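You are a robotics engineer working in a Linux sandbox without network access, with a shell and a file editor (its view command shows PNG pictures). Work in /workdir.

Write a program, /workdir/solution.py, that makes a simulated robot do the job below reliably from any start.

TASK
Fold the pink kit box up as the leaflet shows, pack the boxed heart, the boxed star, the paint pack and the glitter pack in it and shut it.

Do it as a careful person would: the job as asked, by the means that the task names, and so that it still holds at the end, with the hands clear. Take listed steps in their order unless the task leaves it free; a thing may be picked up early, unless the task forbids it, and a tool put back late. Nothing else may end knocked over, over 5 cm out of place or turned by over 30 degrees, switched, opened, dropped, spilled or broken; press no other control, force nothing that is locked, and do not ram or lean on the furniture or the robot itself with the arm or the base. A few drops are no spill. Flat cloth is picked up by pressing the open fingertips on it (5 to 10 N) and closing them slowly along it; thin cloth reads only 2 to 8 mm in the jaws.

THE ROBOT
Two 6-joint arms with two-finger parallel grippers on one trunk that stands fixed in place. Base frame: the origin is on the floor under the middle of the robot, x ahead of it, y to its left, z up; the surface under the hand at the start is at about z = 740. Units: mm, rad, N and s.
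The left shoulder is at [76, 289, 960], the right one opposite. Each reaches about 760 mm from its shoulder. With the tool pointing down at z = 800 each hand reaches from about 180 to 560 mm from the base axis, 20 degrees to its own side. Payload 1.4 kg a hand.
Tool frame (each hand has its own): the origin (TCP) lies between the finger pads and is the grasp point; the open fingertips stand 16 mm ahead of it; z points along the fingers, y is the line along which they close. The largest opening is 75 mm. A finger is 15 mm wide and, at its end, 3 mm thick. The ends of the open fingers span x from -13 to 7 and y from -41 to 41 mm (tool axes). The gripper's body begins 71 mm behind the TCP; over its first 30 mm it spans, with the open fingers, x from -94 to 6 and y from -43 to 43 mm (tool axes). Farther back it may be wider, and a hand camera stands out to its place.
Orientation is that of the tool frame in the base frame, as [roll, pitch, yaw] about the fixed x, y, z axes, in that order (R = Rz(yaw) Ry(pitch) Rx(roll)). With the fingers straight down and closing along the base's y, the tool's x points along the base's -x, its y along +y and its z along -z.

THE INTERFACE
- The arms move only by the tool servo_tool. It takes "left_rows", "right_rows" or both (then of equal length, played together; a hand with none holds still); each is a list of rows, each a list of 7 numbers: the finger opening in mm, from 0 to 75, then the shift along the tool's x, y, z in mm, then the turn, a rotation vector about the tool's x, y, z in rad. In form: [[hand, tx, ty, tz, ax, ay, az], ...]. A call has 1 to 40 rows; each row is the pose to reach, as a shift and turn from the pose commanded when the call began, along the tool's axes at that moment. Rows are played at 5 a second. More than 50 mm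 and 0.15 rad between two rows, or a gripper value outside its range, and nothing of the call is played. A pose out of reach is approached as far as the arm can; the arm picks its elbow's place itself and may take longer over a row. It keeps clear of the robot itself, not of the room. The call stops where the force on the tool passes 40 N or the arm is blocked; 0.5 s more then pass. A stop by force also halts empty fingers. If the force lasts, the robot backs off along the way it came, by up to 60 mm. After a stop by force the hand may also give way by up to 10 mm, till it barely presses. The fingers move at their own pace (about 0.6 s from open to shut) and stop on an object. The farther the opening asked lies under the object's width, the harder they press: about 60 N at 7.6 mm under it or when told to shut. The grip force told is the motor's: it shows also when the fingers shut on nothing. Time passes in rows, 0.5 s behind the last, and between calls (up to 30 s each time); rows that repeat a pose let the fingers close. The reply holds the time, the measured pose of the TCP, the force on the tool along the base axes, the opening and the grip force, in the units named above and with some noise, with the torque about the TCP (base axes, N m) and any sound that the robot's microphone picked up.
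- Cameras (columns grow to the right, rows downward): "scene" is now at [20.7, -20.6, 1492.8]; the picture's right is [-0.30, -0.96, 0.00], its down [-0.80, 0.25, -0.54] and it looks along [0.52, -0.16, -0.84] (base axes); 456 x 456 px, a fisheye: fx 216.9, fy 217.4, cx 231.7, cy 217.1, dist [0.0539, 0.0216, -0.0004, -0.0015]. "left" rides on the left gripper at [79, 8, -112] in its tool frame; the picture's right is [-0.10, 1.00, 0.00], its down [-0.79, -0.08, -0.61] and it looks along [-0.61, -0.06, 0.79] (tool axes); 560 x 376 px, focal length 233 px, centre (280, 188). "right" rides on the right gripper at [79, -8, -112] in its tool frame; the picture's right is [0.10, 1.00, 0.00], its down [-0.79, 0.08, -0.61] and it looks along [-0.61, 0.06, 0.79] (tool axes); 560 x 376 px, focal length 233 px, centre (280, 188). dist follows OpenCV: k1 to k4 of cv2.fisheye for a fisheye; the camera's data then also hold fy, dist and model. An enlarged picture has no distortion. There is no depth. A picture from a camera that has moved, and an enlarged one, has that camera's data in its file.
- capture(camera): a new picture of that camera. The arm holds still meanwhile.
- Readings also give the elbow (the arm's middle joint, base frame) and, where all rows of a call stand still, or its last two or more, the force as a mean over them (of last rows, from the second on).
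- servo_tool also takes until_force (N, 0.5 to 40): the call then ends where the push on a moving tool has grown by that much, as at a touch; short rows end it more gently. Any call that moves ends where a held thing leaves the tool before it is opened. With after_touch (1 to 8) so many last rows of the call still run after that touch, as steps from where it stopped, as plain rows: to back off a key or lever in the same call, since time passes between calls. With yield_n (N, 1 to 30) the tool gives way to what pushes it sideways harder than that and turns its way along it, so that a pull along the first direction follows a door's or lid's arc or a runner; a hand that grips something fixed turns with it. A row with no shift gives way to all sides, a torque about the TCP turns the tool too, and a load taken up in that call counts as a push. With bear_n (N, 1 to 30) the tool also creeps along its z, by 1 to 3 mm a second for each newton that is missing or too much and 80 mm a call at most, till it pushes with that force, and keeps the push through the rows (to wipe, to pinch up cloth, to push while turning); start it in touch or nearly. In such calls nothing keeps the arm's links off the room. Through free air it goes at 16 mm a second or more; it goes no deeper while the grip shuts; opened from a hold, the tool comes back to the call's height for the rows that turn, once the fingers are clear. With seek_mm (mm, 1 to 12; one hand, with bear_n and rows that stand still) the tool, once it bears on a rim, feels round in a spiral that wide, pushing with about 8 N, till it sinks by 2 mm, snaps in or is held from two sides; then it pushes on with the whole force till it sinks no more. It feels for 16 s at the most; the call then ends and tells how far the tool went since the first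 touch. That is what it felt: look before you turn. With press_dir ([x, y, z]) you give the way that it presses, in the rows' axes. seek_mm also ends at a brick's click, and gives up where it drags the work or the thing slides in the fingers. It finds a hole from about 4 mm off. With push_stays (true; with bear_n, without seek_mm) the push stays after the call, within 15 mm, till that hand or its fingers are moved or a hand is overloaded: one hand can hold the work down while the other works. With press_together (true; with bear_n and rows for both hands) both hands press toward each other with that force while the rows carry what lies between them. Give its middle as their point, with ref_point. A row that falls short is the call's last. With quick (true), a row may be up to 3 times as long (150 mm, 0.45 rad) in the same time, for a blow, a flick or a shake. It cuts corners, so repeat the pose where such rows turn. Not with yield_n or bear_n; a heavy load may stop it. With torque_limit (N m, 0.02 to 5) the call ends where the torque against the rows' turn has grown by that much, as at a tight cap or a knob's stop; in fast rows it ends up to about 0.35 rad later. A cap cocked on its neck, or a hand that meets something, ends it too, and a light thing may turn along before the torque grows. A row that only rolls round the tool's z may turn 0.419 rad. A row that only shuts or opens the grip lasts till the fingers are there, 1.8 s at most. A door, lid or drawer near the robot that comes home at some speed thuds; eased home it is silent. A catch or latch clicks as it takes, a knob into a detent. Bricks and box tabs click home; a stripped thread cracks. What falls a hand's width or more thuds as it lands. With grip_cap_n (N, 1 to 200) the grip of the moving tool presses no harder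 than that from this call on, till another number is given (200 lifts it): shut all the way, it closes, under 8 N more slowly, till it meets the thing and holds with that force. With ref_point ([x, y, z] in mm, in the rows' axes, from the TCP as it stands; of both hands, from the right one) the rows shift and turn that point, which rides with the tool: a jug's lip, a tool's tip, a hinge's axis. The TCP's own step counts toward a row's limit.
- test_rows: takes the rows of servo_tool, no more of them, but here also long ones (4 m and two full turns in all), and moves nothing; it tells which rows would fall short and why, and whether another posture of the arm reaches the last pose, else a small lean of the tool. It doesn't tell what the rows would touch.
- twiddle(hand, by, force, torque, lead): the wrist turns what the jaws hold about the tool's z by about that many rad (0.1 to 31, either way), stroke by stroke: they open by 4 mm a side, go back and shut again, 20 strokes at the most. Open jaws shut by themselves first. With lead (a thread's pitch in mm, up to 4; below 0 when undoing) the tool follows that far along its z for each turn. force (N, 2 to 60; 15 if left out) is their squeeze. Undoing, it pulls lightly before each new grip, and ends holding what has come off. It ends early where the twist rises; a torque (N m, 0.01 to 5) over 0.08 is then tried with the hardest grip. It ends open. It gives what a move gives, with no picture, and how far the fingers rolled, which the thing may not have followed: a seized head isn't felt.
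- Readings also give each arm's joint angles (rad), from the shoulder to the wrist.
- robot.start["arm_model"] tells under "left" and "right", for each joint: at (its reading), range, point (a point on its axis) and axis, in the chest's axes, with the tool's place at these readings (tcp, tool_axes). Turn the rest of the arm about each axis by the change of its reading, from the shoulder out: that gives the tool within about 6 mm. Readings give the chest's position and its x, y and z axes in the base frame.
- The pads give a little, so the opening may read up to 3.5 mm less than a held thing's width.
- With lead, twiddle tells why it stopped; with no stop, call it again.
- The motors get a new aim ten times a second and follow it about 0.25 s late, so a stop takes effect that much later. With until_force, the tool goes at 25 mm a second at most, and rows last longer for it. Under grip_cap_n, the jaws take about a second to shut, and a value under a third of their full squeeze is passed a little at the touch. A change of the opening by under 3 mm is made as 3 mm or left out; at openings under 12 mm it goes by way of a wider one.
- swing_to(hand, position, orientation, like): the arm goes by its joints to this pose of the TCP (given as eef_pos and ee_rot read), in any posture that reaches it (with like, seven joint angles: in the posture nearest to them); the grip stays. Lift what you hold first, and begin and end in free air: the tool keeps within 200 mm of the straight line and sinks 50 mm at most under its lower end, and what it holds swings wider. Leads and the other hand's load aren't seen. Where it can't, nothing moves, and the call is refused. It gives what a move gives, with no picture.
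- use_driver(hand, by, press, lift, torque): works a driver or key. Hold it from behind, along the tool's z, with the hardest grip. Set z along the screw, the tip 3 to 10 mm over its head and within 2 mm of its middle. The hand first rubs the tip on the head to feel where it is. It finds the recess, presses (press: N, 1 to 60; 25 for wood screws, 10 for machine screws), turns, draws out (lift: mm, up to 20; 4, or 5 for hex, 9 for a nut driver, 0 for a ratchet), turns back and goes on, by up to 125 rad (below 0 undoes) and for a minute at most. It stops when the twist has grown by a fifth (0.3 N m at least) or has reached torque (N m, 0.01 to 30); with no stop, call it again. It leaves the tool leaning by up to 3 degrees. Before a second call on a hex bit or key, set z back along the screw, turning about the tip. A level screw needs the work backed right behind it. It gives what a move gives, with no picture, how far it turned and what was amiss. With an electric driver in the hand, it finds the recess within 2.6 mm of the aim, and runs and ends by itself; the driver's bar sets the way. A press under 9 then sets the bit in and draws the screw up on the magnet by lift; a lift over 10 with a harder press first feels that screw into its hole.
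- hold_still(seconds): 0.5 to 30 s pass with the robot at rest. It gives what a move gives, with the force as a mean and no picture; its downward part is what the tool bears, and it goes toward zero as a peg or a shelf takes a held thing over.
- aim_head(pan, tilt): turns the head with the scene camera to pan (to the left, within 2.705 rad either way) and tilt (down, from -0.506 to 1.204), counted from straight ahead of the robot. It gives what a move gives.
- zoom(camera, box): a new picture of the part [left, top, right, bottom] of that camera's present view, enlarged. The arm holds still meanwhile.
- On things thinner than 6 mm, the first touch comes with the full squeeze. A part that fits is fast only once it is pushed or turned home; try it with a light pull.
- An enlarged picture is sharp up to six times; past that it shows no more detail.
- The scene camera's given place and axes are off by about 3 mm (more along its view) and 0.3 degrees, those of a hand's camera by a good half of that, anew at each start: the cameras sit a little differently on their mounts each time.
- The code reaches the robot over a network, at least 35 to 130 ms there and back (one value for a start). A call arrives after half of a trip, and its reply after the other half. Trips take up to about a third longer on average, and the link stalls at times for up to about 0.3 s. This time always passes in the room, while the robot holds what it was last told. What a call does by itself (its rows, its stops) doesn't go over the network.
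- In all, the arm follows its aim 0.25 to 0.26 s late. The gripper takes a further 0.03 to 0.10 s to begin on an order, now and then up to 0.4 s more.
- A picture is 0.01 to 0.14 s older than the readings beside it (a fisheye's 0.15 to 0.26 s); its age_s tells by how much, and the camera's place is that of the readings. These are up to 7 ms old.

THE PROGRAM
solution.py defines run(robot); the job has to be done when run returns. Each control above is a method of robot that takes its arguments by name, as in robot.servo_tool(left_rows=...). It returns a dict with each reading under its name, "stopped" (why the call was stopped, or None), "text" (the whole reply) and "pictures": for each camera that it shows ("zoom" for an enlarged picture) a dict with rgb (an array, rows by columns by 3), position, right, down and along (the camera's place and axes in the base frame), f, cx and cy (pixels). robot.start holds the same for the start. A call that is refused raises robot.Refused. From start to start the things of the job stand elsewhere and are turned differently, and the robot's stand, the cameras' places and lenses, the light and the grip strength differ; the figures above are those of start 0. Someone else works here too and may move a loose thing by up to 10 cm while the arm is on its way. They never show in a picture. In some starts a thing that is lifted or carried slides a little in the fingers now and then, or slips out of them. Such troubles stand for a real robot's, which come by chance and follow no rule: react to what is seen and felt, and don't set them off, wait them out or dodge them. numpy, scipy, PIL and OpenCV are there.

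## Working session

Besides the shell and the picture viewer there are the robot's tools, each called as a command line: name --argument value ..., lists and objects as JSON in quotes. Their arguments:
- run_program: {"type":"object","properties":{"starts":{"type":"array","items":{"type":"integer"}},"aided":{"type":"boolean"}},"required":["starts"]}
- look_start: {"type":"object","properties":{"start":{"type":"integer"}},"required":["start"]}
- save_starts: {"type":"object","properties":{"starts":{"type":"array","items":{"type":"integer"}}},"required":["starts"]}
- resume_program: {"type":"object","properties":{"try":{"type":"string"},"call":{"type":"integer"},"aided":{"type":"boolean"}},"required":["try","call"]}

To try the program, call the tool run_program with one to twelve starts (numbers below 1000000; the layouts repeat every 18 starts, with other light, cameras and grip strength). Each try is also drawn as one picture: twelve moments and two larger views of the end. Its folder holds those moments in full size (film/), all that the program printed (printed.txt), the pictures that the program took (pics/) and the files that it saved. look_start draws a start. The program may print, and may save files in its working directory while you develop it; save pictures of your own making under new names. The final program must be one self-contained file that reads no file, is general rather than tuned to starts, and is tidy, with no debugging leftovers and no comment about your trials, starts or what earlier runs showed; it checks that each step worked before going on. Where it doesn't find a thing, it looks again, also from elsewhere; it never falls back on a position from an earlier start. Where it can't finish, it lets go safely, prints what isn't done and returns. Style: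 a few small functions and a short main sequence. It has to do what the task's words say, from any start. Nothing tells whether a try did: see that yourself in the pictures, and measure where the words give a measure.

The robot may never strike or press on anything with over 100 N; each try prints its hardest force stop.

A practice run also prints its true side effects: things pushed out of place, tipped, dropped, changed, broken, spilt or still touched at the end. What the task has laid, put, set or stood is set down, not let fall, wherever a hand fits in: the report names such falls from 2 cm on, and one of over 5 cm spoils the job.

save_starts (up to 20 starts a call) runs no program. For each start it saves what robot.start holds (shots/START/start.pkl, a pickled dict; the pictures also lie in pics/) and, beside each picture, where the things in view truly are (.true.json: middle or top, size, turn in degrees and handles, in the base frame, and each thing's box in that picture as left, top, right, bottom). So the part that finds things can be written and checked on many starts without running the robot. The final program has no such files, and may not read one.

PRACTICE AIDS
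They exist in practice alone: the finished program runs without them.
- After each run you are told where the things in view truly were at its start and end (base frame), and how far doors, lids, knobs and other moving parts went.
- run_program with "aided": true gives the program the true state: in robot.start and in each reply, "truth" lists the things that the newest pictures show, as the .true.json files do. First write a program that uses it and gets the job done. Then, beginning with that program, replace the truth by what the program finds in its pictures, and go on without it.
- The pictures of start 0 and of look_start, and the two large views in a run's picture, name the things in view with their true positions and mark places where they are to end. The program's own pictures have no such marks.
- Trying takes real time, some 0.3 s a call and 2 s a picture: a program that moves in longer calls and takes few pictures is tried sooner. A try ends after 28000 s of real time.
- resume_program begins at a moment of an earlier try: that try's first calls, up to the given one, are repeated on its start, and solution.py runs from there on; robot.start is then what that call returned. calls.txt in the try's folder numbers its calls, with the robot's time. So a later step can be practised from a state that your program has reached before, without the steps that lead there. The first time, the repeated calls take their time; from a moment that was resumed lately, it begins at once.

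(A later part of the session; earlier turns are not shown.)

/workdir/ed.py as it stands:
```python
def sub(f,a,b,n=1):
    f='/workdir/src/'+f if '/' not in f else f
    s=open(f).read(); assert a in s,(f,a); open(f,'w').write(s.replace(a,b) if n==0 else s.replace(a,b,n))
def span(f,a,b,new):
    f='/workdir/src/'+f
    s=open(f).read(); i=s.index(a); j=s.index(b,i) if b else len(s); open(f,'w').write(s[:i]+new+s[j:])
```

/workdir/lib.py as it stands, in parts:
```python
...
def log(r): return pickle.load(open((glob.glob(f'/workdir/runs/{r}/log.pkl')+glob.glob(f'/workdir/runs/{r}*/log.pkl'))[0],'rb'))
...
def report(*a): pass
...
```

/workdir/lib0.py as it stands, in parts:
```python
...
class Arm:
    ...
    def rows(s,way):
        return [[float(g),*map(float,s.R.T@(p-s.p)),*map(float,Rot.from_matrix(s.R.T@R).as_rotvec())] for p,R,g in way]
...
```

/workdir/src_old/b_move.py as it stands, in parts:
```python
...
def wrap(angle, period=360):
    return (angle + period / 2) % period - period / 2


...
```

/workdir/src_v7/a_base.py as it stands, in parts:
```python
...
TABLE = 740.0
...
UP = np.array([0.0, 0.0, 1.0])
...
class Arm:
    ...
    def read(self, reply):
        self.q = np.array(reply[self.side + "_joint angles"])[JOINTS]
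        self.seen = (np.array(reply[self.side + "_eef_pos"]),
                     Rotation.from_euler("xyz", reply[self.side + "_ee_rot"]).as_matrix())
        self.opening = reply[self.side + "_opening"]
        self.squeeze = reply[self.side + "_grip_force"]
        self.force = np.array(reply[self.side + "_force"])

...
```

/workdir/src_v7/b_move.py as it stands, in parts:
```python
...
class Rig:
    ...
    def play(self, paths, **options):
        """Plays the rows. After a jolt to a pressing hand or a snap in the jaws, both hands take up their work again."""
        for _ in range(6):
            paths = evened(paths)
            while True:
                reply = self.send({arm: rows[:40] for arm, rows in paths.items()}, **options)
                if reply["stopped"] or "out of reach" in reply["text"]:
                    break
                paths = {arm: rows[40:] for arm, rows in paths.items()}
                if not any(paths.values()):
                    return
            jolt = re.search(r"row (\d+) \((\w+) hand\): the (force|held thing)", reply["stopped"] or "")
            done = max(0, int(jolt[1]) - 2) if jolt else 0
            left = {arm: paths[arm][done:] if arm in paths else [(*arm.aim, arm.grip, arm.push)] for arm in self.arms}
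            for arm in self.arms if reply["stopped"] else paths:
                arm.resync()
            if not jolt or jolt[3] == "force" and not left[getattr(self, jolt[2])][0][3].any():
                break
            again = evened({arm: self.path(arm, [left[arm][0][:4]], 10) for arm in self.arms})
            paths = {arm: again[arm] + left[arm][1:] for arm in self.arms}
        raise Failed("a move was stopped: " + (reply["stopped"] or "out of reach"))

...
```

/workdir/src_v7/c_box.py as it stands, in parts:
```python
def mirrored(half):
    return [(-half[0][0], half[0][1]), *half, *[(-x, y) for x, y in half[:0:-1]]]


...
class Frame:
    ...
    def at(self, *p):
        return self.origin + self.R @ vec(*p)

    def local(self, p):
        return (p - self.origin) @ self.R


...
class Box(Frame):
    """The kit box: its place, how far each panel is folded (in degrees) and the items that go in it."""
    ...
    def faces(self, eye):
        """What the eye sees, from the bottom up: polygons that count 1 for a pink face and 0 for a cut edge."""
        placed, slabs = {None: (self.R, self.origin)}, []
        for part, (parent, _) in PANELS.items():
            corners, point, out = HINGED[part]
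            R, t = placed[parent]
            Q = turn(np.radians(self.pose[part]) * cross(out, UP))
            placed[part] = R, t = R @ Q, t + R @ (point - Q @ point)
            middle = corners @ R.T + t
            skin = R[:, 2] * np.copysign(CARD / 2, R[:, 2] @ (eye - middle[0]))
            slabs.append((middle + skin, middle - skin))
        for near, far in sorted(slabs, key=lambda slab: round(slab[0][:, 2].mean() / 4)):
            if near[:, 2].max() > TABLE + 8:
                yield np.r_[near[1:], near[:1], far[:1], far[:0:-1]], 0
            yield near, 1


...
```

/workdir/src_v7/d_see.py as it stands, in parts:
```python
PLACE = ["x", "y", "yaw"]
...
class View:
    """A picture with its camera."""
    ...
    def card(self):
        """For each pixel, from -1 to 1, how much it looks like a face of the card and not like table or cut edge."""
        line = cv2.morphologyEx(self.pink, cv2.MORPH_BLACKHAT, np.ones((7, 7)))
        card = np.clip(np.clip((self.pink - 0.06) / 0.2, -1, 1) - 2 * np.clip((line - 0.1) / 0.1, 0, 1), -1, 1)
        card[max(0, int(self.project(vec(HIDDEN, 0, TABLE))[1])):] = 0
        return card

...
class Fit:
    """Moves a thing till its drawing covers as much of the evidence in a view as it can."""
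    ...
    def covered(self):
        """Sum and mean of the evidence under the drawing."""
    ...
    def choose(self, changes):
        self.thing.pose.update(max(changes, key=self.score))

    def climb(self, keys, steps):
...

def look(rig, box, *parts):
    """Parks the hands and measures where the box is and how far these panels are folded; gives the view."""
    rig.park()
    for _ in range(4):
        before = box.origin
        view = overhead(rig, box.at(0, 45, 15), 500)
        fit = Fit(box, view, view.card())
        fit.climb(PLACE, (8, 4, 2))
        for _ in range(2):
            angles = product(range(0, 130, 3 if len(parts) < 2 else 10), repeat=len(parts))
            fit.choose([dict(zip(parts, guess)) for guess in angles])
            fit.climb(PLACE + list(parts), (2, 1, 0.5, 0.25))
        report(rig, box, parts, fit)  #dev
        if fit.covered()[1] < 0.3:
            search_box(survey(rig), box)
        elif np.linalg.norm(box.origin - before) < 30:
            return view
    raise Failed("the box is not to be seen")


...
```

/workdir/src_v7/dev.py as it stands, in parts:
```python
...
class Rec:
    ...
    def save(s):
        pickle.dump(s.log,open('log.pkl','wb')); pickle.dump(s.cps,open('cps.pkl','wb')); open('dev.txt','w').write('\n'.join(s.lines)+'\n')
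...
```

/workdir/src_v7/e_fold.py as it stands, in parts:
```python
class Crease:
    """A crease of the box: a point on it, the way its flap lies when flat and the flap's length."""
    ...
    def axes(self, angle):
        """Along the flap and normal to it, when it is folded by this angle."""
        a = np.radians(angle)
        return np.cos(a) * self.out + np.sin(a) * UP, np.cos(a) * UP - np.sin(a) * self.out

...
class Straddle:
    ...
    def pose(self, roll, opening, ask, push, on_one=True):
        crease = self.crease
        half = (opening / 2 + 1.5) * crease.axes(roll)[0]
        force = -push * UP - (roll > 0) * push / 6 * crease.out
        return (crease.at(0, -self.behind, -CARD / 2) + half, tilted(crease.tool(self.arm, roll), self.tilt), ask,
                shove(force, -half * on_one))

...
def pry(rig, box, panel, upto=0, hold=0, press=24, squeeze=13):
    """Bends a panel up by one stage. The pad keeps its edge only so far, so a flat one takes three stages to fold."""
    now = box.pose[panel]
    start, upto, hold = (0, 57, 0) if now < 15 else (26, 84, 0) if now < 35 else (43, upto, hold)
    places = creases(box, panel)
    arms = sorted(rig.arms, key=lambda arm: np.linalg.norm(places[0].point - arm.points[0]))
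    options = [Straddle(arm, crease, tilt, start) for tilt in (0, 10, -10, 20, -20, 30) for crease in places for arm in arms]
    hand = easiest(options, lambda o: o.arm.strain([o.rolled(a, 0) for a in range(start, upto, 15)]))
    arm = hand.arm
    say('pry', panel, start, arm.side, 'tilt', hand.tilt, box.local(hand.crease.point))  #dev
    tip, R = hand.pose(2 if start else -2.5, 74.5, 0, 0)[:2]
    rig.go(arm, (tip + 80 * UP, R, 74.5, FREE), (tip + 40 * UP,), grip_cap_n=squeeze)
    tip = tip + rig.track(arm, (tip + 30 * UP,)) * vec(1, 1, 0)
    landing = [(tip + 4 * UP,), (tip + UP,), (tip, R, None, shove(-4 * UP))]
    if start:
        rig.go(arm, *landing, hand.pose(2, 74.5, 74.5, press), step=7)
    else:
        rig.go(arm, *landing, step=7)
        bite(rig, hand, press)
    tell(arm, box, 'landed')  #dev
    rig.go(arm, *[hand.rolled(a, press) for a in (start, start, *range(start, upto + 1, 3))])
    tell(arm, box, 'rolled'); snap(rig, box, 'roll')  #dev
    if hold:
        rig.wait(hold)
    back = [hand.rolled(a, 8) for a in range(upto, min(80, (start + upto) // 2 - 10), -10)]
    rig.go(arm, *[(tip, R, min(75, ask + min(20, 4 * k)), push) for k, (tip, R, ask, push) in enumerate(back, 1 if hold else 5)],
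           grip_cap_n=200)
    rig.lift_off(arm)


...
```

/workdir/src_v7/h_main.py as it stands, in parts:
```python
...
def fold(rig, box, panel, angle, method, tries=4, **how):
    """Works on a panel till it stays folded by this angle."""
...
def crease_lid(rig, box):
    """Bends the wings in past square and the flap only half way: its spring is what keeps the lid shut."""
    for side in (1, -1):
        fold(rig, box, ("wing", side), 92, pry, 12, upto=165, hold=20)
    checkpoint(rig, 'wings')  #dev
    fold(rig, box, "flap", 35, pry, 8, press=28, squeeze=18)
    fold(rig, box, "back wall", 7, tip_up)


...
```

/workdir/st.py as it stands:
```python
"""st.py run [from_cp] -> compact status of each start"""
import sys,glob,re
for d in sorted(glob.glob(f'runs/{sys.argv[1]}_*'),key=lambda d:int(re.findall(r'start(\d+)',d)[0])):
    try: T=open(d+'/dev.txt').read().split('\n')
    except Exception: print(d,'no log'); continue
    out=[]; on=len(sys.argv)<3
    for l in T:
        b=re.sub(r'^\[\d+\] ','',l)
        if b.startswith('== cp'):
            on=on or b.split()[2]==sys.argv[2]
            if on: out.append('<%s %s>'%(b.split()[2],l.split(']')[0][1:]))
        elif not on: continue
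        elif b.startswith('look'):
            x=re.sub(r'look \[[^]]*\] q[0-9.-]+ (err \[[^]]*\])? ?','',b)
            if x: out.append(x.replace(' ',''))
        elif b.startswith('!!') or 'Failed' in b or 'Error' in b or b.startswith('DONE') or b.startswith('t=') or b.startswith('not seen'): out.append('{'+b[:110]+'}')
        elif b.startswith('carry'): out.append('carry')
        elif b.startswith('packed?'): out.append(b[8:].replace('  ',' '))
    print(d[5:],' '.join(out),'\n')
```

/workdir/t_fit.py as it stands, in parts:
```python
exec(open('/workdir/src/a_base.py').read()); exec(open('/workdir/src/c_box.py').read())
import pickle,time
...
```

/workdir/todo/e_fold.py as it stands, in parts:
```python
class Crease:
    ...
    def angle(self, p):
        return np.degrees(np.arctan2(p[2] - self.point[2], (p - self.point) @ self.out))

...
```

```bash
cd /workdir; for s in 15 35 36 44; do echo == $s; python3 st.py 052_start$s >/dev/null; grep -E "^\[[0-9]+\] (look .*(RW|LW|FL|BW|LS|RS|LB|RB)|packed)" runs/052_start$s/dev.txt | sed -E 's/look \[[^]]*\] q[0-9.]+ err \[[^]]*\] //' | tr '\n' ' ' | cut -c1-1400; echo; done
```

```text
== 15
[150] RS 30/20 [159] RS 42/36 [169] RS 81/80 [182] LS 24/23 [191] LS 34/33 [200] LS 44/43 [210] LS 84/84 [255] RB 87/86 [268] LB 86/? [324] RW 25/26 [333] RW 48/46 [344] RW 102/98 [355] LW 15/21 [364] LW 18/35 [373] LW 56/55 [384] LW 102/98 [395] FL 30/22 [404] FL 55/51 [411] BW 12/14 [412] packed? paint pack False [-199.1  321.2    8. ] [431] packed? paint pack True [-26.2 -17.1  11. ] [432] packed? glitter pack False [ 22.8 368.6   8. ] [451] packed? glitter pack True [ 46.5 -15.3  11. ] [452] packed? boxed heart False [ 107.4 -401.1    8. ] [471] packed? boxed heart True [-29.2  23.5  11. ] [472] packed? boxed star False [  -2.8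 -419.6    8. ] [491] packed? boxed star True [35.3 24.7 11. ] [535] BW 128/52 LID 42/53 [536] BW 145/52 LID 24/53 [586] BW 38/? LID 130/? [587] BW -7/? LID 99/? [637] BW 153/? LID 18/? [638] BW 154/? LID 22/? [688] BW 44/? LID 126/? [689] BW 43/? LID 128/? 

== 35
[114] RS 26/20 [128] RS 28/? [129] RS 30/? [150] RS 36/? [151] RS 37/? [169] RS 82/81 [182] LS 26/22 [191] LS 40/37 [201] LS 24/20 [210] LS 30/30 [227] LS 46/45 [245] LS 84/84 [290] RB 86/86 [303] LB 86/? [365] RW 24/24 [374] RW 48/45 [385] RW 97/94 [400] LW 2/9 [411] LW 17/27 [420] LW 50/48 [431] LW 102/98 [444] FL -2/19 [456] FL 40/32 [463] BW 11/13 [464] packed? paint pack False [ 65.7 355.3   8. ] [483] packed? paint pack True [-25.3 -20.   11. ] [484] packed? glitter pack False [-117.4  352.3    8. ] [503] packed? glitter pack True [ 44.3 -19.7  11. ] [504] packed? boxed heart False [-147.6 -398.5    8. ] [523] packed? boxed heart True [-34.2  26.3  11. ] [524] packed? boxed star False [-154.8 -305.5    8. ] [543] packed? boxed star True [35.8 25.2 11. ] [587] BW 50/51 LID 50/56 [588] BW 50/51 LID 50/56 [652] BW 90/? LID 0/? [653] BW 90/? LID 0/? [710] BW 90/? LID 100/? [711] BW 90/? LID 100/? 

== 36
[91] RS 22/18 [103] RS 34/33 [112] RS 51/50 [122] RS 82/82 [138] LS 16/16 [147] LS 26/28 [156] LS 48/49 [166] LS 82/83 [211] RB 86/86 [224] LB 86/? [286] RW 22/25 [295] RW 49/49 [306] RW 99/96 [317] LW 23/25 [326] LW 37/40 [337] LW 99/97 [349] FL 21/22 [358] FL 54/50 [365] BW 12/14 [366] packed? paint pack False [-111.2  361.3    8. ] [383] packed? paint pack True [-21.6 -23.   11. ] [384] packed? glitter pack False [ 98.3 421.2   8. ] [403] packed? glitter pack True [ 51.5 -19.8  11. ] [404] packed? boxed heart False [  50.2 -319.8    8. ] [427] packed? boxed heart True [-30.2  24.2  11. ] [428] packed? boxed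 star False [-138.7 -230.2    8. ] [447] packed? boxed star True [38.9 27.1 11. ] [491] BW 84/87 LID 111/? 

== 44
[121] RS 19/21 [130] RS 36/34 [140] RS 80/80 [153] LS 17/21 [162] LS 35/35 [172] LS 80/81 [217] RB 87/86 [230] LB 87/? [286] RW 22/25 [295] RW 46/47 [306] RW 102/97 [317] LW 27/20 [326] LW 35/34 [337] LW 97/97 [348] FL 24/22 [357] FL 51/52 [364] BW 13/14 [365] packed? paint pack False [ 22.8 374.    8. ] [384] packed? paint pack True [-23.4 -24.   11. ] [385] packed? glitter pack False [-95.8 364.    8. ] [404] packed? glitter pack True [ 44.4 -24.2  11. ] [405] packed? boxed heart False [  66.7 -280.6    8. ] [424] packed? boxed heart True [-33.6  18.2  11. ] [425] packed? boxed star False [-118.9 -277.4    8. ] [444] packed? boxed star True [36.3 19.7 11. ] [494] BW 82/87 LID 112/? 
```

```bash
cd /workdir; cat > t30.py <<'E'
"""shut statistics"""
from lib import *
import sys,re
def nominal(angle,bend):
    box=Box(0,0,0); lid=Crease(box,30,61.5,90,113.5,47.3)
    along, normal = lid.axes(angle + bend)
    a,b = lid.at(angle, 113.5) + 24 * along - 1.3 * normal, lid.at(angle, 88, 1.3); a[2]=max(a[2],TABLE+49)
    return box.local((a+b)/2)
if len(sys.argv)<2:
    for w in ((149,56),(153,115),(159,115),(162,112),(165,105),(168,100),(171,95),(181,88)): print(w,nominal(*w))
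for d in sorted(sum([glob.glob(f'runs/{r}_*') for r in sys.argv[1:]],[])):
    T=open(d+'/dev.txt').read()
    if 'cp packed' not in T and 'a150' not in T: continue
    looks=re.findall(r'look \[[^]]*\] q\S+ err \[([^]]*)\]',T[:T.index('a54:')]) or ['0 0 0']
    T=T[T.index('a54:'):].split('\n'); out=[d[5:].replace('start',''),'e%+.0f'%float(looks[-1].split()[1])]; y0=None; seen=set()
    for i,l in enumerate(T):
        m=re.search(r'(a54|free|taken|backed|a159|a171|a181): box \[([^]]*)\].*\|(.*)',l)
        if m and m[1] not in seen:
            seen.add(m[1]); y=int(m[2].split()[1]); y0=y if y0 is None else y0
            A=dict((k,int(v)) for k,v in re.findall(r'(\w+)[=~](-?\d+)',m[3]))
            h=re.search(r'is \[([^]]*)\] F \[([^]]*)\]',T[i-1]); p=np.array(h[1].split(),float) if h else 0
            if m[1]=='backed': out.append('| B dy%+d y%.0f z%.0f'%(y-y0,p[1],p[2]))
            elif m[1] in('taken','a159','a171'): out.append('| %s dy%+d th%d fl%d (%.0f,%.0f)'%(m[1][-3:],y-y0,A.get('BW',0)+A.get('LID',0),A.get('FL',0),p[1],p[2]))
            elif m[1]=='a54': out.append('fl%d'%A.get('FL',0))
    print(*out)
E
python3 t30.py; python3 t30.py 048 051 052
```

```text
(149, 56) [ 30.  -35.7  95.3]
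(153, 115) [ 30.  -29.   81.6]
(159, 115) [ 30.  -32.1  72. ]
(162, 112) [ 30.  -33.9  67. ]
(165, 105) [ 30.  -36.3  62. ]
(168, 100) [ 30.  -38.   57.9]
(171, 95) [ 30.  -39.4  55.7]
(181, 88) [ 30.  -40.1  48. ]
048_1 e+0 fl50 | ken dy+0 th151 fl54 (-37,94) | B dy+0 y65 z6 | 159 dy-4 th161 fl90 (-32,73) | 171 dy-4 th162 fl92 (-29,71)
048_20 e-0 fl50 | ken dy-1 th151 fl54 (-38,93) | B dy+0 y62 z4 | 159 dy-1 th162 fl100 (-32,71) | 171 dy+0 th171 fl92 (-34,55)
048_22 e+2 fl50 | ken dy+0 th152 fl54 (-39,93) | B dy+0 y65 z2 | 159 dy-3 th159 fl95 (-30,72) | 171 dy-2 th171 fl92 (-32,56)
048_23 e+1 fl48 | ken dy+0 th152 fl53 (-39,93) | B dy+0 y64 z3 | 159 dy-1 th162 fl104 (-32,71) | 171 dy+0 th172 fl91 (-35,56)
048_25 e-1 fl50 | ken dy+0 th151 fl56 (-38,94) | B dy+0 y64 z4 | 159 dy-2 th163 fl98 (-32,71) | 171 dy-2 th171 fl92 (-34,56)
048_28 e-3 fl50 | ken dy+0 th151 fl53 (-37,94) | B dy+0 y65 z5 | 159 dy-4 th162 fl92 (-32,72) | 171 dy-2 th170 fl92 (-32,56)
048_31 e+3 fl49 | ken dy+0 th154 fl54 (-38,90) | B dy+0 y65 z5 | 159 dy-3 th163 fl96 (-32,73) | 171 dy-2 th171 fl92 (-34,56)
048_32 e-1 fl50 | ken dy+0 th151 fl52 (-37,94) | B dy+0 y63 z7 | 159 dy+0 th162 fl106 (-31,73) | 171 dy+0 th171 fl92 (-36,55)
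048_35 e+0 fl50 | ken dy+0 th150 fl59 (-39,92) | B dy+0 y64 z2 | 159 dy-5 th161 fl89 (-32,75) | 171 dy-5 th161 fl92 (-30,73)
051_24 e-2 fl51 | ken dy+1 th151 fl53 (-38,94) | B dy+1 y63 z4 | 159 dy+0 th159 fl106 (-29,73) | 171 dy+1 th170 fl93 (-33,57)
051_38 e+2 fl50 | ken dy+0 th151 fl54 (-38,94) | B dy+0 y65 z4 | 159 dy-2 th160 fl97 (-31,73) | 171 dy-1 th171 fl92 (-32,56)
051_39 e+0 fl49 | ken dy+0 th152 fl56 (-39,92) | B dy+0 y65 z5 | 159 dy-4 th162 fl94 (-32,74) | 171 dy-3 th171 fl92 (-32,58)
051_48 e-2 fl49 | ken dy+0 th153 fl53 (-39,92) | B dy+0 y63 z6 | 159 dy-4 th162 fl93 (-32,75) | 171 dy-4 th170 fl93 (-32,58)
051_49 e+0 fl49 | ken dy+0 th151 fl53 (-38,92) | B dy+0 y65 z4 | 159 dy-5 th162 fl92 (-32,71) | 171 dy-3 th170 fl92 (-33,56)
051_52 e-0 fl46 | ken dy+0 th152 fl55 (-39,92) | B dy+0 y64 z3 | 159 dy-4 th162 fl96 (-31,72) | 171 dy-3 th171 fl92 (-32,56)
052_15 e+2 fl50 | ken dy+1 th151 fl57 (-40,93) | B dy+1 y65 z5 | 159 dy-5 th161 fl83 (-31,77) | 171 dy-5 th161 fl82 (-31,73)
052_35 e+0 fl32 | ken dy-10 th160 fl26 (-36,94) | B dy-11 y73 z1 | 159 dy-11 th162 fl33 (-50,74) | 171 dy-12 th176 fl13 (-55,51)
052_36 e+1 fl50 | ken dy+0 th152 fl53 (-38,94) | B dy+0 y66 z6 | 159 dy-3 th164 fl98 (-32,71) | 171 dy-2 th171 fl92 (-34,56)
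052_37 e+2 fl48 | ken dy+0 th152 fl51 (-39,94) | B dy+0 y65 z4 | 159 dy-2 th164 fl98 (-32,71) | 171 dy-2 th172 fl92 (-34,56)
052_40 e+3 fl50 | ken dy+0 th152 fl55 (-38,94) | B dy+0 y65 z3 | 159 dy-3 th159 fl97 (-32,74) | 171 dy-3 th171 fl92 (-33,57)
052_41 e+3 fl51 | ken dy+0 th151 fl55 (-39,93) | B dy+0 y64 z2 | 159 dy-2 th160 fl105 (-29,74) | 171 dy-1 th171 fl92 (-34,56)
052_43 e+3 fl48 | ken dy+0 th151 fl54 (-41,92) | B dy+0 y64 z4 | 159 dy-4 th162 fl94 (-31,72) | 171 dy-2 th170 fl92 (-32,56)
052_44 e-4 fl52 | ken dy+0 th152 fl55 (-38,92) | B dy+0 y66 z6 | 159 dy-2 th160 fl101 (-30,73) | 171 dy-1 th171 fl92 (-33,56)
052_45 e+2 fl53 | ken dy+0 th151 fl58 (-38,94) | B dy+0 y64 z4 | 159 dy-2 th164 fl98 (-32,72) | 171 dy-2 th171 fl93 (-33,58)
052_46 e+2 fl49 | ken dy+0 th152 fl52 (-38,94) | B dy+0 y65 z4 | 159 dy-3 th162 fl98 (-32,71) | 171 dy-2 th170 fl92 (-34,57)
052_47 e+6 fl48 | ken dy+1 th152 fl52 (-38,93) | B dy+1 y65 z4 | 159 dy-3 th162 fl87 (-32,76) | 171 dy-2 th170 fl92 (-31,58)
052_50 e-1 fl50 | ken dy+0 th151 fl57 (-39,92) | B dy+0 y65 z4 | 159 dy-3 th163 fl99 (-32,71) | 171 dy-3 th172 fl91 (-35,54)
```

```bash
cd /workdir; cat sheet.py; python3 - <<'E'
from lib import *
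from PIL import Image
ims=[]
for r,ns in (('052_start15',(491,535,586)),('052_start35',(444,456,587)),('052_start36',(447,491))):
    L=log(r)
    for n in ns:
        x=[e for e in L[1:] if e[2].get('n')==n][0]
        ims.append(Image.fromarray(x[2]['pictures']['zoom']['rgb']).resize((390,390)))
W=Image.new('RGB',(1560,780))
for i,im in enumerate(ims): W.paste(im,(i%4*390,i//4*390))
W.save('v/s.png')
E
```

```text
"""sheet.py run first last [cols] [px] [crop] -> v/s.png of the logged pictures"""
import sys,glob,pickle
from PIL import Image,ImageDraw
d=(glob.glob(f'runs/{sys.argv[1]}')+glob.glob(f'runs/{sys.argv[1]}*'))[0]; a=[int(x) for x in sys.argv[3:]]+[None]*4
L=pickle.load(open(d+'/log.pkl','rb'))
want=[int(x) for x in sys.argv[2].split(',')]
fs=[(r['n'],k,p['rgb']) for n,_,r in L[1:] for k,p in r.get('pictures',{}).items() if (r['n'] in want if len(want)>1 else want[0]<=r['n']<=a[0])]
c=a[1] or 4; px=a[2] or 400; m=a[3] or 0
W=Image.new('RGB',(c*px,-(-len(fs)//c)*px))
for i,(n,k,f) in enumerate(fs):
    im=Image.fromarray(f[m:len(f)-m,m:f.shape[1]-m]); im=im.resize((px,px*im.height//im.width),Image.LANCZOS); ImageDraw.Draw(im).text((3,3),f'{n} {k}',fill='yellow'); W.paste(im,(i%c*px,i//c*px))
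W.save('v/s.png'); print(len(fs))
```

View /workdir/v/s.png

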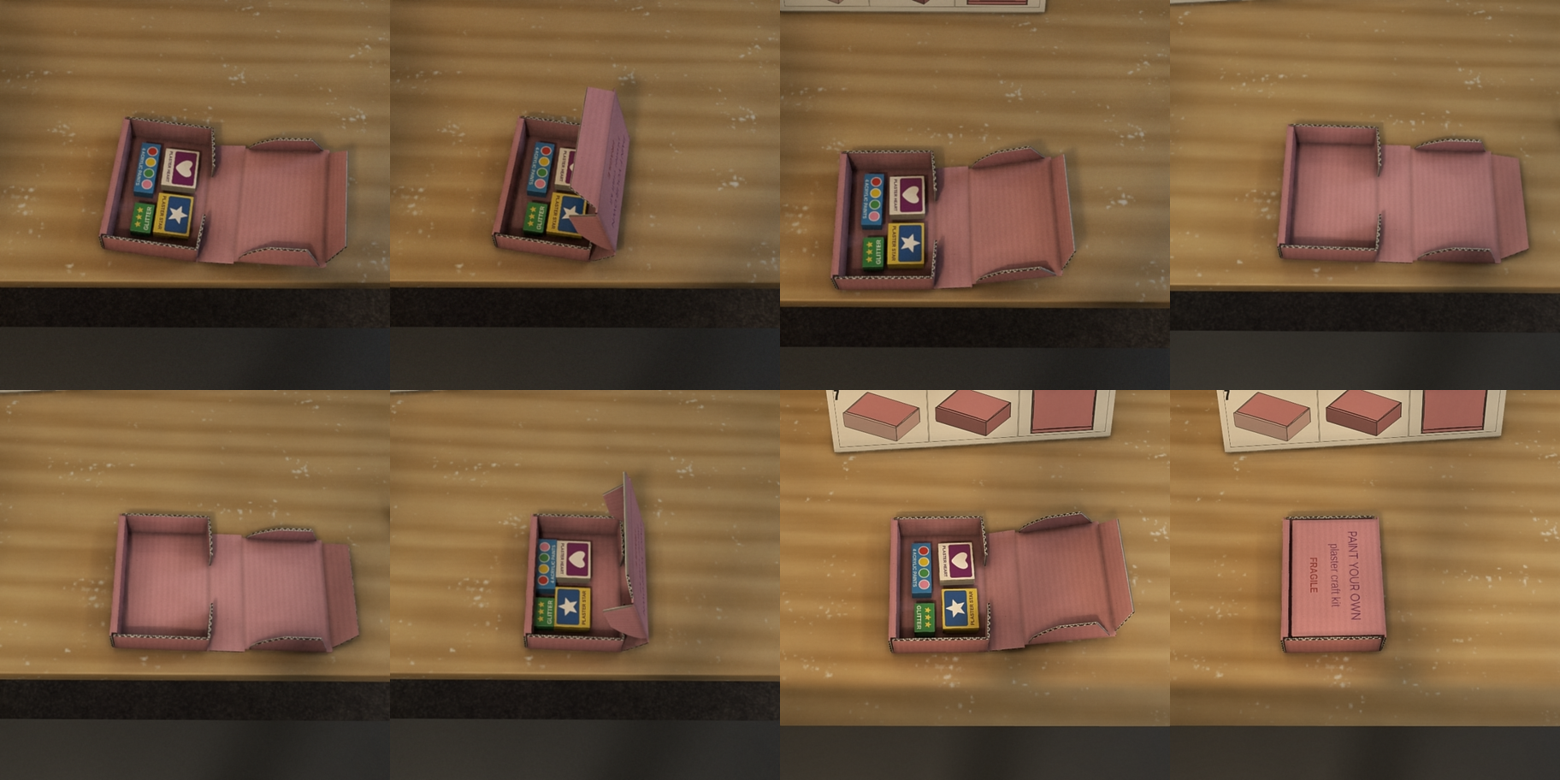

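```bash
cd /workdir; cat > t31.py <<'E'
"""pry: before -> after by stage"""
import sys,glob,re,collections
S=collections.defaultdict(list)
for d in sorted(sum([glob.glob(f'runs/{r}_*') for r in sys.argv[1:]],[])):
    T=[re.sub(r'^\[\d+\] ','',l) for l in open(d+'/dev.txt')]; cur=None; last={}
    for l in T:
        m=re.match(r"pry (.*) (\d+) (left|right) tilt (-?\d+)",l)
        if m: cur=dict(p=m[1].replace("'",'').replace(' ',''),s=int(m[2]),f=0)
        elif cur is None: continue
        elif '! stopped' in l: cur['f']+=1
        elif l.startswith('look'):
            m=re.search(r'[A-Z]{2} (-?\d+)/(\S+)$',l.strip())
            if not m: continue
            v=int(m[2] if m[2]!='?' else m[1]); k=cur['p'] if 'wing' in cur['p'] else cur['p'][:5]
            S[k,cur['s']].append((last.get(cur['p'],0),v,int(m[1])-v,cur['f'])); last[cur['p']]=v; cur=None
for k in sorted(S):
    print(k,' '.join(('%d>'%a if k[1] else '')+'%d'%b+('(%+d)'%e if abs(e)>5 else '')+'!'*f for a,b,e,f in sorted(S[k])))
E
python3 t31.py 051 052; sed -n '/== cp aside/,/== cp sides/p' runs/052_start35/dev.txt | cut -c1-150 | grep -v "roll:" | head -60
```

```text
('(side', 0) 11 11 15 16 16! 17 18 18 18 18 19 20 20(+6) 20(+10) 21 21 21 21 21 21 21 22 22 22 22 22 23 23 23 23 23 23 24 24 24 24 21 22 25 30
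('(side', 26) 15>29 16>28 17>28 18>30 18>31 18>33! 19>31! 20>28!!! 20>30 20>36 20>36(+6) 21>31 21>33!! 21>34 21>34 21>34 21>35(-7) 21>35 21>35 22>33 22>35 22>36 22>36! 22>37 22>38 23>33 23>35 23>35! 23>36 23>37 23>40 24>33! 24>40 24>45 24>47 25>41 28>36!! 28>44 28>49 29>48 30>45 30>45 30>48 31>44 31>48 31>50 33>43 33>45 33>48 33>49! 33>50 34>46 34>46 35>45 35>46 35>49(-6) 35>51 36>46
('(side', 43) 34>80 35>81 35>83 36>78 36>80 36>81 36>81 36>81 37>20 37>80 38>83 40>82 40>83 41>81 43>84 44>82 44>82 45>80 45>81 45>82 45>83 45>84 46>76 46>80 46>81 46>82 47>82 48>79 48>80 48>81 48>83 49>82 49>83 49>83 50>82 50>82 51>83
('(wing,-1)', 0) 9(-7) 12(+7) 13 13(+8) 14(-8) 16 16(+11) 18 18(+11) 19 19 20 20 20(+7) 21(-6) 22(+8) 23(+13) 25 27(-10) 25 23(-9) 30(-11)
('(wing,-1)', 26) 12>22 13>23(+10) 16>26 16>29 18>28 18>29 19>31 19>32 20>33 20>34 20>35 21>35(-17) 22>29 22>43(-11) 23>33 25>33 25>40 26>37(-8) 27>48 28>43(-13) 29>44 29>50 29>52 30>39(-21) 31>44 32>51 33>50 33>52 33>53 35>50(-8) 35>52 35>55 37>50(-11) 39>52 43>51(-8) 43>53
('(wing,-1)', 43) 23>35 34>97 40>97 44>96 44>97 48>98 50>94 50>95 50>97 50>97 51>98 51>98 52>96 52>96 52>96 52>100 53>95 53>97 55>98
('(wing,1)', 0) 0(-12) 0(-7) 1(-9) 23 24 24 24 24 24 24 24 25 25 25 25 26 26 26 27 28 25
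('(wing,1)', 26) 23>44 24>41 24>45 24>46 24>47 24>47 24>49 24>50 25>47 25>48 25>49 25>49 25>54 26>46 26>46 26>47 27>44 28>47
('(wing,1)', 43) 41>93 44>94 44>96 45>94 46>95 46>97 46>98 47>95 47>96 47>97 47>97 47>97 48>98 49>94 49>96 49>97 50>99 54>99
('flap', 0) 18 19(-21) 19 19 22(-9) 22 22 22 22 22(+8) 23 23 23 23 23(+10) 24 24 24 32(+8) 32
('flap', 26) 18>49 19>47 19>50 22>50 22>51 22>51 22>52 22>53 23>48 23>49 23>50 23>50 23>51(-6) 24>49 24>51 24>52 32>51
[93] == cp aside t=317
[93] carry left 13 [0.  0.  2.6]
[97]    press l aim [-1.4 -2.4  2.6] is [-0.1  1.3  7.6] F [ 0.   2.3 15.1] o 69.9
[98]    dragged l aim [0.  0.  2.6] is [-4.4 10.7  7.7] F [-6.5  0.6 14.3] o 69.7
[101] look [391.9  10.  264.7] q0.96 err [-1.1 -1.  -0.3]
[101] pry ('side', 1) 0 right tilt 0 [86.5  0.   1.3]
[108]   bite 54.5 57.7 0.5
[108]    landed r aim [101.   -0.2   0.9] is [102.4   2.    1.5] F [ 0.8  2.3 13.2] o 57.7
[109]    rolled r aim [95.4  0.  15.9] is [97.6  0.7 18.5] F [ 6.   0.1 23.9] o 52.3
[114] look [391.1   6.  265.2] q0.96 err [-1.9 -1.   0.2] RS 26/20
[114] pry ('side', 1) 26 right tilt 0 [86.5  0.   1.3]
[117]    landed r aim [97.7  0.   4. ] is [94.5  1.5  4.3] F [ 2.   1.7 26. ] o 73.8
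[118]   ! stopped in row 22 (right hand): the force on the tool passed its limit at 40 N (the readings are from after the stop); the commanded pose is
[119]   ! stopped in row 7 (right hand): the force on the tool passed its limit at 40 N (the readings are from after the stop); the commanded pose is 
[120]    rolled r aim [80.3 -0.  19.3] is [52.5 21.4 14.2] F [13.7 -8.2 28. ] o 41.9
[122]   ! stopped in row 1 (right hand): the force on the tool passed its limit at 43 N (the readings are from after the stop); the commanded pose is 
[128] look [426.1  61.2 268. ] q0.96 err [-0.9 -1.8  0. ] RS 28/?
[129] look [426.1  61.2 268. ] q0.96 err [-0.9 -1.8  0. ] RS 30/?
[129] carry left 13 [0.  0.  2.6]
[133]    press l aim [-0.7 -2.2  2.6] is [-0.5  1.8  8. ] F [ 2.   2.9 14.6] o 69.9
[134]    dragged l aim [0.  0.  2.6] is [-4.3 14.   7.9] F [-5.5  2.7 15.3] o 70.2
[137] look [394.8   9.5 269.5] q0.96 err [-1.2 -1.5 -0.5]
[137] pry ('side', 1) 26 right tilt 0 [86.5 -0.   1.3]
[140]    landed r aim [97.7 -0.   4. ] is [95.  -0.3  3.6] F [ 4.4 -0.4 24.6] o 74.6
[141]   ! stopped in row 22 (right hand): the force on the tool passed its limit at 40 N (the readings are from after the stop); the commanded pose is
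[142]   ! stopped in row 8 (right hand): the force on the tool passed its limit at 40 N (the readings are from after the stop); the commanded pose is 
[143]    rolled r aim [80.3 -0.  19.3] is [37.2 39.5 15.7] F [ 5.   0.2 22.4] o 42.1
[150] look [430.8  69.  270.4] q0.96 err [ 0.8 -2.  -0.6] RS 36/?
[151] look [430.3  69.  270.3] q0.96 err [ 0.3 -2.  -0.7] RS 37/?
[151] carry left 13 [0.  0.  2.6]
[155]    press l aim [-0.1 -3.2  2.6] is [1.  0.2 7.6] F [ 0.4  1.6 15.4] o 69.9
[156]    dragged l aim [0.  0.  2.6] is [-3.  15.9  8.9] F [-5.3  4.2 13.9] o 69.9
[159] look [397.   11.  271.7] q0.96 err [-1.  -1.  -0.3]
[159] pry ('side', 1) 43 right tilt 0 [86.5  0.   1.3]
[162]    landed r aim [90.1  0.   4. ] is [86.5  1.4  3.6] F [ 4.6 -0.2 24.8] o 73.8
[163]    rolled r aim [63.9  0.   9.1] is [59.8  1.6 11.1] F [ 0.1  2.4 24.8] o 22.1
[169] look [396.8  11.5 271.6] q0.96 err [-1.2 -1.5 -0.4] RS 82/81
[169] pry ('side', -1) 0 left tilt 0 [-86.5  -0.    1.3]
[176]   bite 54.5 60.1 0.5
[176]    landed l aim [-101.1   -1.3    0.9] is [-103.1    1.3    5.4] F [-2.6  0.4 15.5] o 60.1
[177]    rolled l aim [-93.9   0.   16.4] is [-97.7  -1.4  25.3] F [-4.6 -0.5 26.7] o 54.9
[182] look [395.8  15.5 271.4] q0.97 err [-1.2 -0.5 -0.6] LS 26/22
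[182] pry ('side', -1) 26 left tilt 0 [-86.5  -0.    1.3]
[185]    landed l aim [-97.7   0.    4. ] is [-94.5   1.6  10.5] F [-3.7 -0.2 28.4] o 73.8
[186]    rolled l aim [-80.3  -0.   19.3] is [-85.3  -1.4  25.7] F [-3.8  0.1 23.6] o 48.6
[191] look [396.3  15.5 271.4] q0.97 err [-0.7 -0.5 -0.6] LS 40/37
[191] pry ('side', -1) 43 right tilt 0 [-86.5  -0.    1.3]
[194]    landed r aim [-90.1  -0.    4. ] is [-96.1   3.9   6.9] F [-4.1  0.7 22. ] o 74.6
[195]    rolled r aim [-63.9  -0.    9.1] is [-65.2  -1.4   9.8] F [-2.1 -0.5 14.7] o 23.4
[201] look [399.    9.3 272.6] q0.97 err [-1.  -0.7 -0.4] LS 24/20
[201] pry ('side', -1) 26 right tilt 0 [-86.5  -0.    1.3]
[204]    landed r aim [-97.7  -0.    4. ] is [-99.8   4.4   6.9] F [-1.7 -0.8 22.2] o 74.1
[205]    rolled r aim [-80.3  -0.   19.3] is [-85.2   2.5  18.4] F [-3.9 -1.5 11.1] o 42.1
[210] look [405.  -17.5 274.2] q0.96 err [-1.  -1.5  0.2] LS 30/30
[210] carry left 13 [0.  0.  2.6]
[214]    press l aim [-2.4 -1.2  2.6] is [-0.7  1.   8.6] F [ 0.2 -1.  13.9] o 71.5
[215]    dragged l aim [0.  0.  2.6] is [11.8 18.   9.6] F [ 5.   5.3 15.7] o 71.0
[218] look [398.3 -10.5 273.9] q0.97 err [-0.7 -0.5 -0.1]
[218] pry ('side', -1) 26 right tilt 0 [-86.5   0.    1.3]
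[221]    landed r aim [-97.7  -0.    4. ] is [-99.5   3.9   5.9] F [-0.1 -2.  22.5] o 74.4
```

```bash
cd /workdir; for d in runs/051_* runs/052_*; do python3 - $d <<'E'
import sys,re
d=sys.argv[1]; T=[l.rstrip() for l in open(d+'/dev.txt')]; last=''
for i,l in enumerate(T):
    b=re.sub(r'^\[\d+\] +','',l)
    if b.startswith('! stopped'):
        nxt=[re.sub(r'^\[\d+\] +','',x) for x in T[i+1:i+4] if '! stopped' not in x][0]
        print(d[5:],l.split()[0],last[:34],'|',re.search(r'row \d+ \(\w',b)[0],b.split(': ')[1][:12],'|',nxt[:80])
    elif re.match('pry|ear|tip|carry|take|aside|a1|a2|up|low|pinch|squeezed|taken|backed',b): last=b
E
done
```

```text
051_start24 [144] pry ('side', 1) 26 right tilt 0 [8 | row 22 (r the force on | rolled r aim [80.3  0.  19.3] is [75.8  8.4 20. ] F [11.2 -6.  27.2] o 42.9
051_start24 [147] pry ('side', 1) 26 right tilt 0 [8 | row 1 (r the force on | look [409.   26.2 270.8] q0.98 err [-5.  -2.8 -0.2] RS 30/33
051_start24 [168] pry ('side', 1) 26 right tilt 0 [8 | row 1 (r the force on | look [402.2  36.8 271.5] q0.98 err [-4.8 -2.2 -0.5] RS 46/49
051_start48 [239] a190 l aim [ -0.  -51.6  38. ] is  | row 11 (l the held thi | a245 l aim [  0.  -51.4  14.2] is [  0.7 -51.4  13.6] F [0.2 0.1 2.2] o 20.1
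051_start48 [240] a190 l aim [ -0.  -51.6  38. ] is  | row 6 (l the held thi | a245 l aim [  0.  -51.4  14.2] is [  0.7 -51.4  13.6] F [0.2 0.1 2.2] o 20.1
052_start35 [118] pry ('side', 1) 26 right tilt 0 [8 | row 22 (r the force on | rolled r aim [80.3 -0.  19.3] is [52.5 21.4 14.2] F [13.7 -8.2 28. ] o 41.9
052_start35 [119] pry ('side', 1) 26 right tilt 0 [8 | row 7 (r the force on | rolled r aim [80.3 -0.  19.3] is [52.5 21.4 14.2] F [13.7 -8.2 28. ] o 41.9
052_start35 [122] pry ('side', 1) 26 right tilt 0 [8 | row 1 (r the force on | look [426.1  61.2 268. ] q0.96 err [-0.9 -1.8  0. ] RS 28/?
052_start35 [141] pry ('side', 1) 26 right tilt 0 [8 | row 22 (r the force on | rolled r aim [80.3 -0.  19.3] is [37.2 39.5 15.7] F [ 5.   0.2 22.4] o 42.1
052_start35 [142] pry ('side', 1) 26 right tilt 0 [8 | row 8 (r the force on | rolled r aim [80.3 -0.  19.3] is [37.2 39.5 15.7] F [ 5.   0.2 22.4] o 42.1
052_start35 [327] a190 l aim [ -0.  -51.6  38. ] is  | row 11 (l the held thi | a245 l aim [ -0.  -51.4  14.2] is [ -2.4 -51.   24.6] F [ 1.7 -1.4  8.1] o 19.2
052_start36 [95] pry ('side', 1) 26 left tilt 0 [86 | row 22 (l the held thi | rolled l aim [80.3  0.  19.3] is [85.4 -3.3 25.2] F [ 6.1  3.3 21.8] o 41.8
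052_start36 [130] pry ('side', -1) 0 right tilt 0 [- | row 23 (r the force on | rolled r aim [-93.4   0.   16.6] is [-100.8    3.3   22.9] F [-8.4  3.4 25.4] o 
052_start36 [248] a190 l aim [  0.  -51.6  38. ] is  | row 11 (l the held thi | a245 l aim [  0.  -51.4  14.2] is [ -3.2 -50.6  20. ] F [-1.1  0.1  6.7] o 21.5
052_start36 [376] take paint pack right 26.0 tilt 15 | row 5 (r the held thi | !! packing the paint pack the item is not in the fingers
052_start37 [132] pry ('side', 1) 26 left tilt 0 [86 | row 22 (l the held thi | rolled l aim [80.3  0.  19.3] is [83.3 -4.5 21.8] F [ 4.5  2.1 21.6] o 41.4
052_start37 [176] pry ('side', -1) 26 left tilt 0 [- | row 22 (l the held thi | rolled l aim [-80.3  18.   19.3] is [-83.8  15.9  21.6] F [-4.7  1.5 19.6] o 42.
052_start37 [270] a190 l aim [ -0.  -51.6  38. ] is  | row 11 (l the held thi | a245 l aim [ -0.  -51.4  14.2] is [ -0.3 -51.9  12.8] F [ 0.5 -1.3  3.5] o 21.1
052_start37 [283] squeezed l aim [ -0. -57.  11.] is | row 2 (l the force on | pushed l aim [ -0. -58.  12.] is [  1.5 -59.9   6.9] F [-0.3  0.8 29.6] o 8.6
052_start41 [112] pry ('side', 1) 26 right tilt 0 [8 | row 1 (r the force on | look [405.4  10.2 247.2] q0.97 err [3.4 2.2 0.2] RS 30/31
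052_start45 [117] pry ('side', 1) 26 right tilt 0 [8 | row 22 (r the held thi | rolled r aim [80.3  0.  19.3] is [89.  -5.1 23.7] F [ 6.8 -1.5 22.7] o 41.4
052_start45 [243] a190 l aim [  0.  -51.6  38. ] is  | row 11 (l the held thi | a245 l aim [ -0.  -51.4  14.2] is [ -0.4 -51.9  12.3] F [0.  0.5 4.4] o 19.4
052_start45 [244] a190 l aim [  0.  -51.6  38. ] is  | row 6 (l the held thi | a245 l aim [ -0.  -51.4  14.2] is [ -0.4 -51.9  12.3] F [0.  0.5 4.4] o 19.4
052_start45 [257] squeezed l aim [ -0. -57.  11.] is | row 2 (l the force on | ! heard: click, click
052_start46 [287] squeezed l aim [  0. -57.  11.] is | row 2 (l the force on | ! heard: click, click
052_start50 [251] a190 l aim [  0.  -51.6  38. ] is  | row 11 (l the held thi | a245 l aim [ -0.  -51.4  14.2] is [ -1.1 -55.2  11. ] F [ 0.3 -0.6  3.8] o 20.2
```

```bash
cd /workdir; python3 - <<'E'
from ed import *
sub('b_move.py','''            if not jolt or jolt[3] == "force" and not left[getattr(self, jolt[2])][0][3].any():''','''            if not jolt or jolt[3] == "force" and not all(rows[0][3].any() for rows in left.values()):''')
sub('b_move.py','''After a jolt to a pressing hand or a snap in the jaws, both hands take up their work again."""''','''After a snap in the jaws, or a jolt while both hands press, they take up their work again."""''')
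sub('e_fold.py',"(26, 84, 0) if now < 35 else","(26, 84, 0) if now < 35 or not upto else")
sub('h_main.py','fold(rig, box, "flap", 35, pry, 8,','fold(rig, box, "flap", 45, pry, 10,')
sub('c_box.py','''            slabs.append((middle + skin, middle - skin))
        for near, far in sorted(slabs, key=lambda slab: round(slab[0][:, 2].mean() / 4)):
            if near[:, 2].max() > TABLE + 8:
                yield np.r_[near[1:], near[:1], far[:1], far[:0:-1]], 0
            yield near, 1
''','''            slabs.append((middle + skin, middle - skin, 1))
        for item in self.kit:
            if item.packed:
                top = np.array([self.at(*item.place + item.size[:2] * c, 20) for c in mirrored([(0.5, -0.5), (0.5, 0.5)])])
                slabs.append((top, top - 17 * UP, ITEMW))
        for near, far, weight in sorted(slabs, key=lambda slab: round(slab[0][:, 2].mean() / 4)):
            if near[:, 2].max() > TABLE + 8:
                yield np.r_[near[1:], near[:1], far[:1], far[:0:-1]], 0
            yield near, weight
''')
sub('c_box.py','and 0 for a cut edge."""','and 0 for a cut edge or an item."""')
sub('d_see.py','''def look(rig, box, *parts):''','''def settle(fit, start, parts):
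    """The box's best pose near a start, with these panels folded by any angle."""
    fit.thing.pose.update(start)
    for steps in ((2, 1), (1, 0.5, 0.25)):
        angles = product(range(0, 130, 3 if len(parts) < 2 else 10), repeat=len(parts))
        fit.choose([dict(zip(parts, guess)) for guess in angles])
        fit.climb(PLACE + list(parts), steps)
    return dict(fit.thing.pose)


def look(rig, box, *parts):''')
span('d_see.py','''        fit.climb(PLACE, (8, 4, 2))
''','''        report(rig''','''        fit.choose([settle(fit, start, parts) for start in (dict(box.pose), fit.climb(PLACE, (8, 4, 2)))])
''')
E
cat > t32.py <<'E'
"""replay the looks from packing on"""
from lib import *
import lib,sys,re,time
for run in sys.argv[1:]:
    L=log(run); T=open(f'runs/{run}/dev.txt').read()
    n0=int(re.search(r'\[(\d+)\] == cp btip',T)[1]); packed=[(int(a),b) for a,b in re.findall(r'\[(\d+)\] packed\? (\w+ \w+) True',T)]; n1=int(re.search(r'\[(\d+)\] == cp packed',T)[1])
    looks=[r for n,k,r in L[1:] if 'fit' in r and r['n']>=n0]
    res={}
    for W in (None,0,-0.5):
        out=[]; lib.ITEMW=W
        for a,b in zip(looks,looks[1:]):
            t=[t for t in b['truth'] if t['name']=='pink kit box']
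            if not t or b['n']>n1+52: continue
            box=Box(); box.pose.update(a['fit']); parts=()
            for it in box.kit: it.packed=W is not None and any(nm==it.name and n<b['n'] for n,nm in packed)
            if sum(n<=b['n'] for n,nm in packed)<4: continue
            if b['n']>n1: parts=('back wall','lid'); box.pose.update({"back wall": 89, "lid": 91, "flap": 88})
            view=View(b['pictures']['zoom']); fit=Fit(box,view,view.card()); t0=time.time()
            fit.choose([settle(fit, start, parts) for start in (dict(box.pose), fit.climb(PLACE, (8, 4, 2)))])
            t=t[0]; e=box.origin[:2]-t['centre'][:2]
            out.append('(%.0f,%.0f,%.0f q%.2f'%(*e,wrap(box.yaw-t['yaw']),fit.covered()[1])+''.join(' %.0f'%box.pose[p] for p in parts)+')')
            if parts: break
        res[W]=' '.join(out)
    print(run[4:],' | '.join(res.values()))
E
python3 t32.py $(ls runs | grep 052_)
```

```text
start15 (2,2,-0 q0.67) (3,2,0 q0.50 48 60) | (2,2,-0 q0.79) (2,2,0 q0.79 54 52) | (2,2,-0 q0.85) (3,2,0 q0.93 48 60)
start35 (2,0,0 q0.67) (0,2,2 q0.38 50 50) | (2,-0,0 q0.80) (1,2,-1 q0.56 50 60) | (2,-0,0 q0.86) (1,3,-1 q0.69 50 60)
start36 (5,0,0 q0.67) (5,0,0 q0.92 84 110) | (5,1,0 q0.80) (5,0,0 q0.92 84 110) | (5,1,0 q0.87) (5,0,0 q0.92 84 110)
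start37 (3,2,0 q0.64) (4,2,-0 q0.92 83 110) | (3,1,0 q0.78) (4,2,-0 q0.92 83 110) | (3,0,0 q0.85) (4,2,-0 q0.92 83 110)
start40 (-4,3,0 q0.68) (-4,4,-0 q0.92 82 111) | (-4,3,0 q0.81) (-4,4,-0 q0.92 82 111) | (-4,3,0 q0.87) (-4,4,-0 q0.92 82 111)
start41 (5,3,1 q0.66) (5,4,-0 q0.91 82 111) | (5,3,2 q0.80) (5,4,-0 q0.91 82 111) | (5,3,2 q0.86) (5,4,-0 q0.91 82 111)
start43 (6,3,0 q0.69) (6,3,-0 q0.94 82 111) | (6,2,0 q0.81) (6,3,-0 q0.94 82 111) | (6,2,0 q0.87) (6,3,-0 q0.94 82 111)
start44 (0,-4,-0 q0.68) (1,-5,-0 q0.67 11 -1) | (0,-5,-0 q0.81) (0,-5,-0 q0.91 8 4) | (0,-5,-0 q0.87) (0,-6,0 q1.04 10 0)
start45 (4,2,-0 q0.68) (4,2,-0 q0.92 82 111) | (4,2,-0 q0.82) (4,2,-0 q0.92 82 111) | (4,2,-0 q0.89) (4,2,-0 q0.92 82 111)
start46 (1,2,1 q0.59) (1,1,-0 q0.89 85 102) | (1,1,1 q0.72) (1,1,-0 q0.89 85 102) | (0,1,1 q0.79) (1,1,-0 q0.89 85 102)
start47 (4,6,-0 q0.68) (4,7,-0 q0.90 81 106) | (4,5,-0 q0.81) (4,7,-0 q0.90 81 106) | (4,5,-0 q0.87) (4,7,-0 q0.90 81 106)
start50 (1,-1,0 q0.67) (1,1,-1 q0.92 81 107) | (2,-1,0 q0.78) (1,1,-1 q0.92 81 107) | (2,-2,0 q0.84) (1,1,-1 q0.92 81 107)
```

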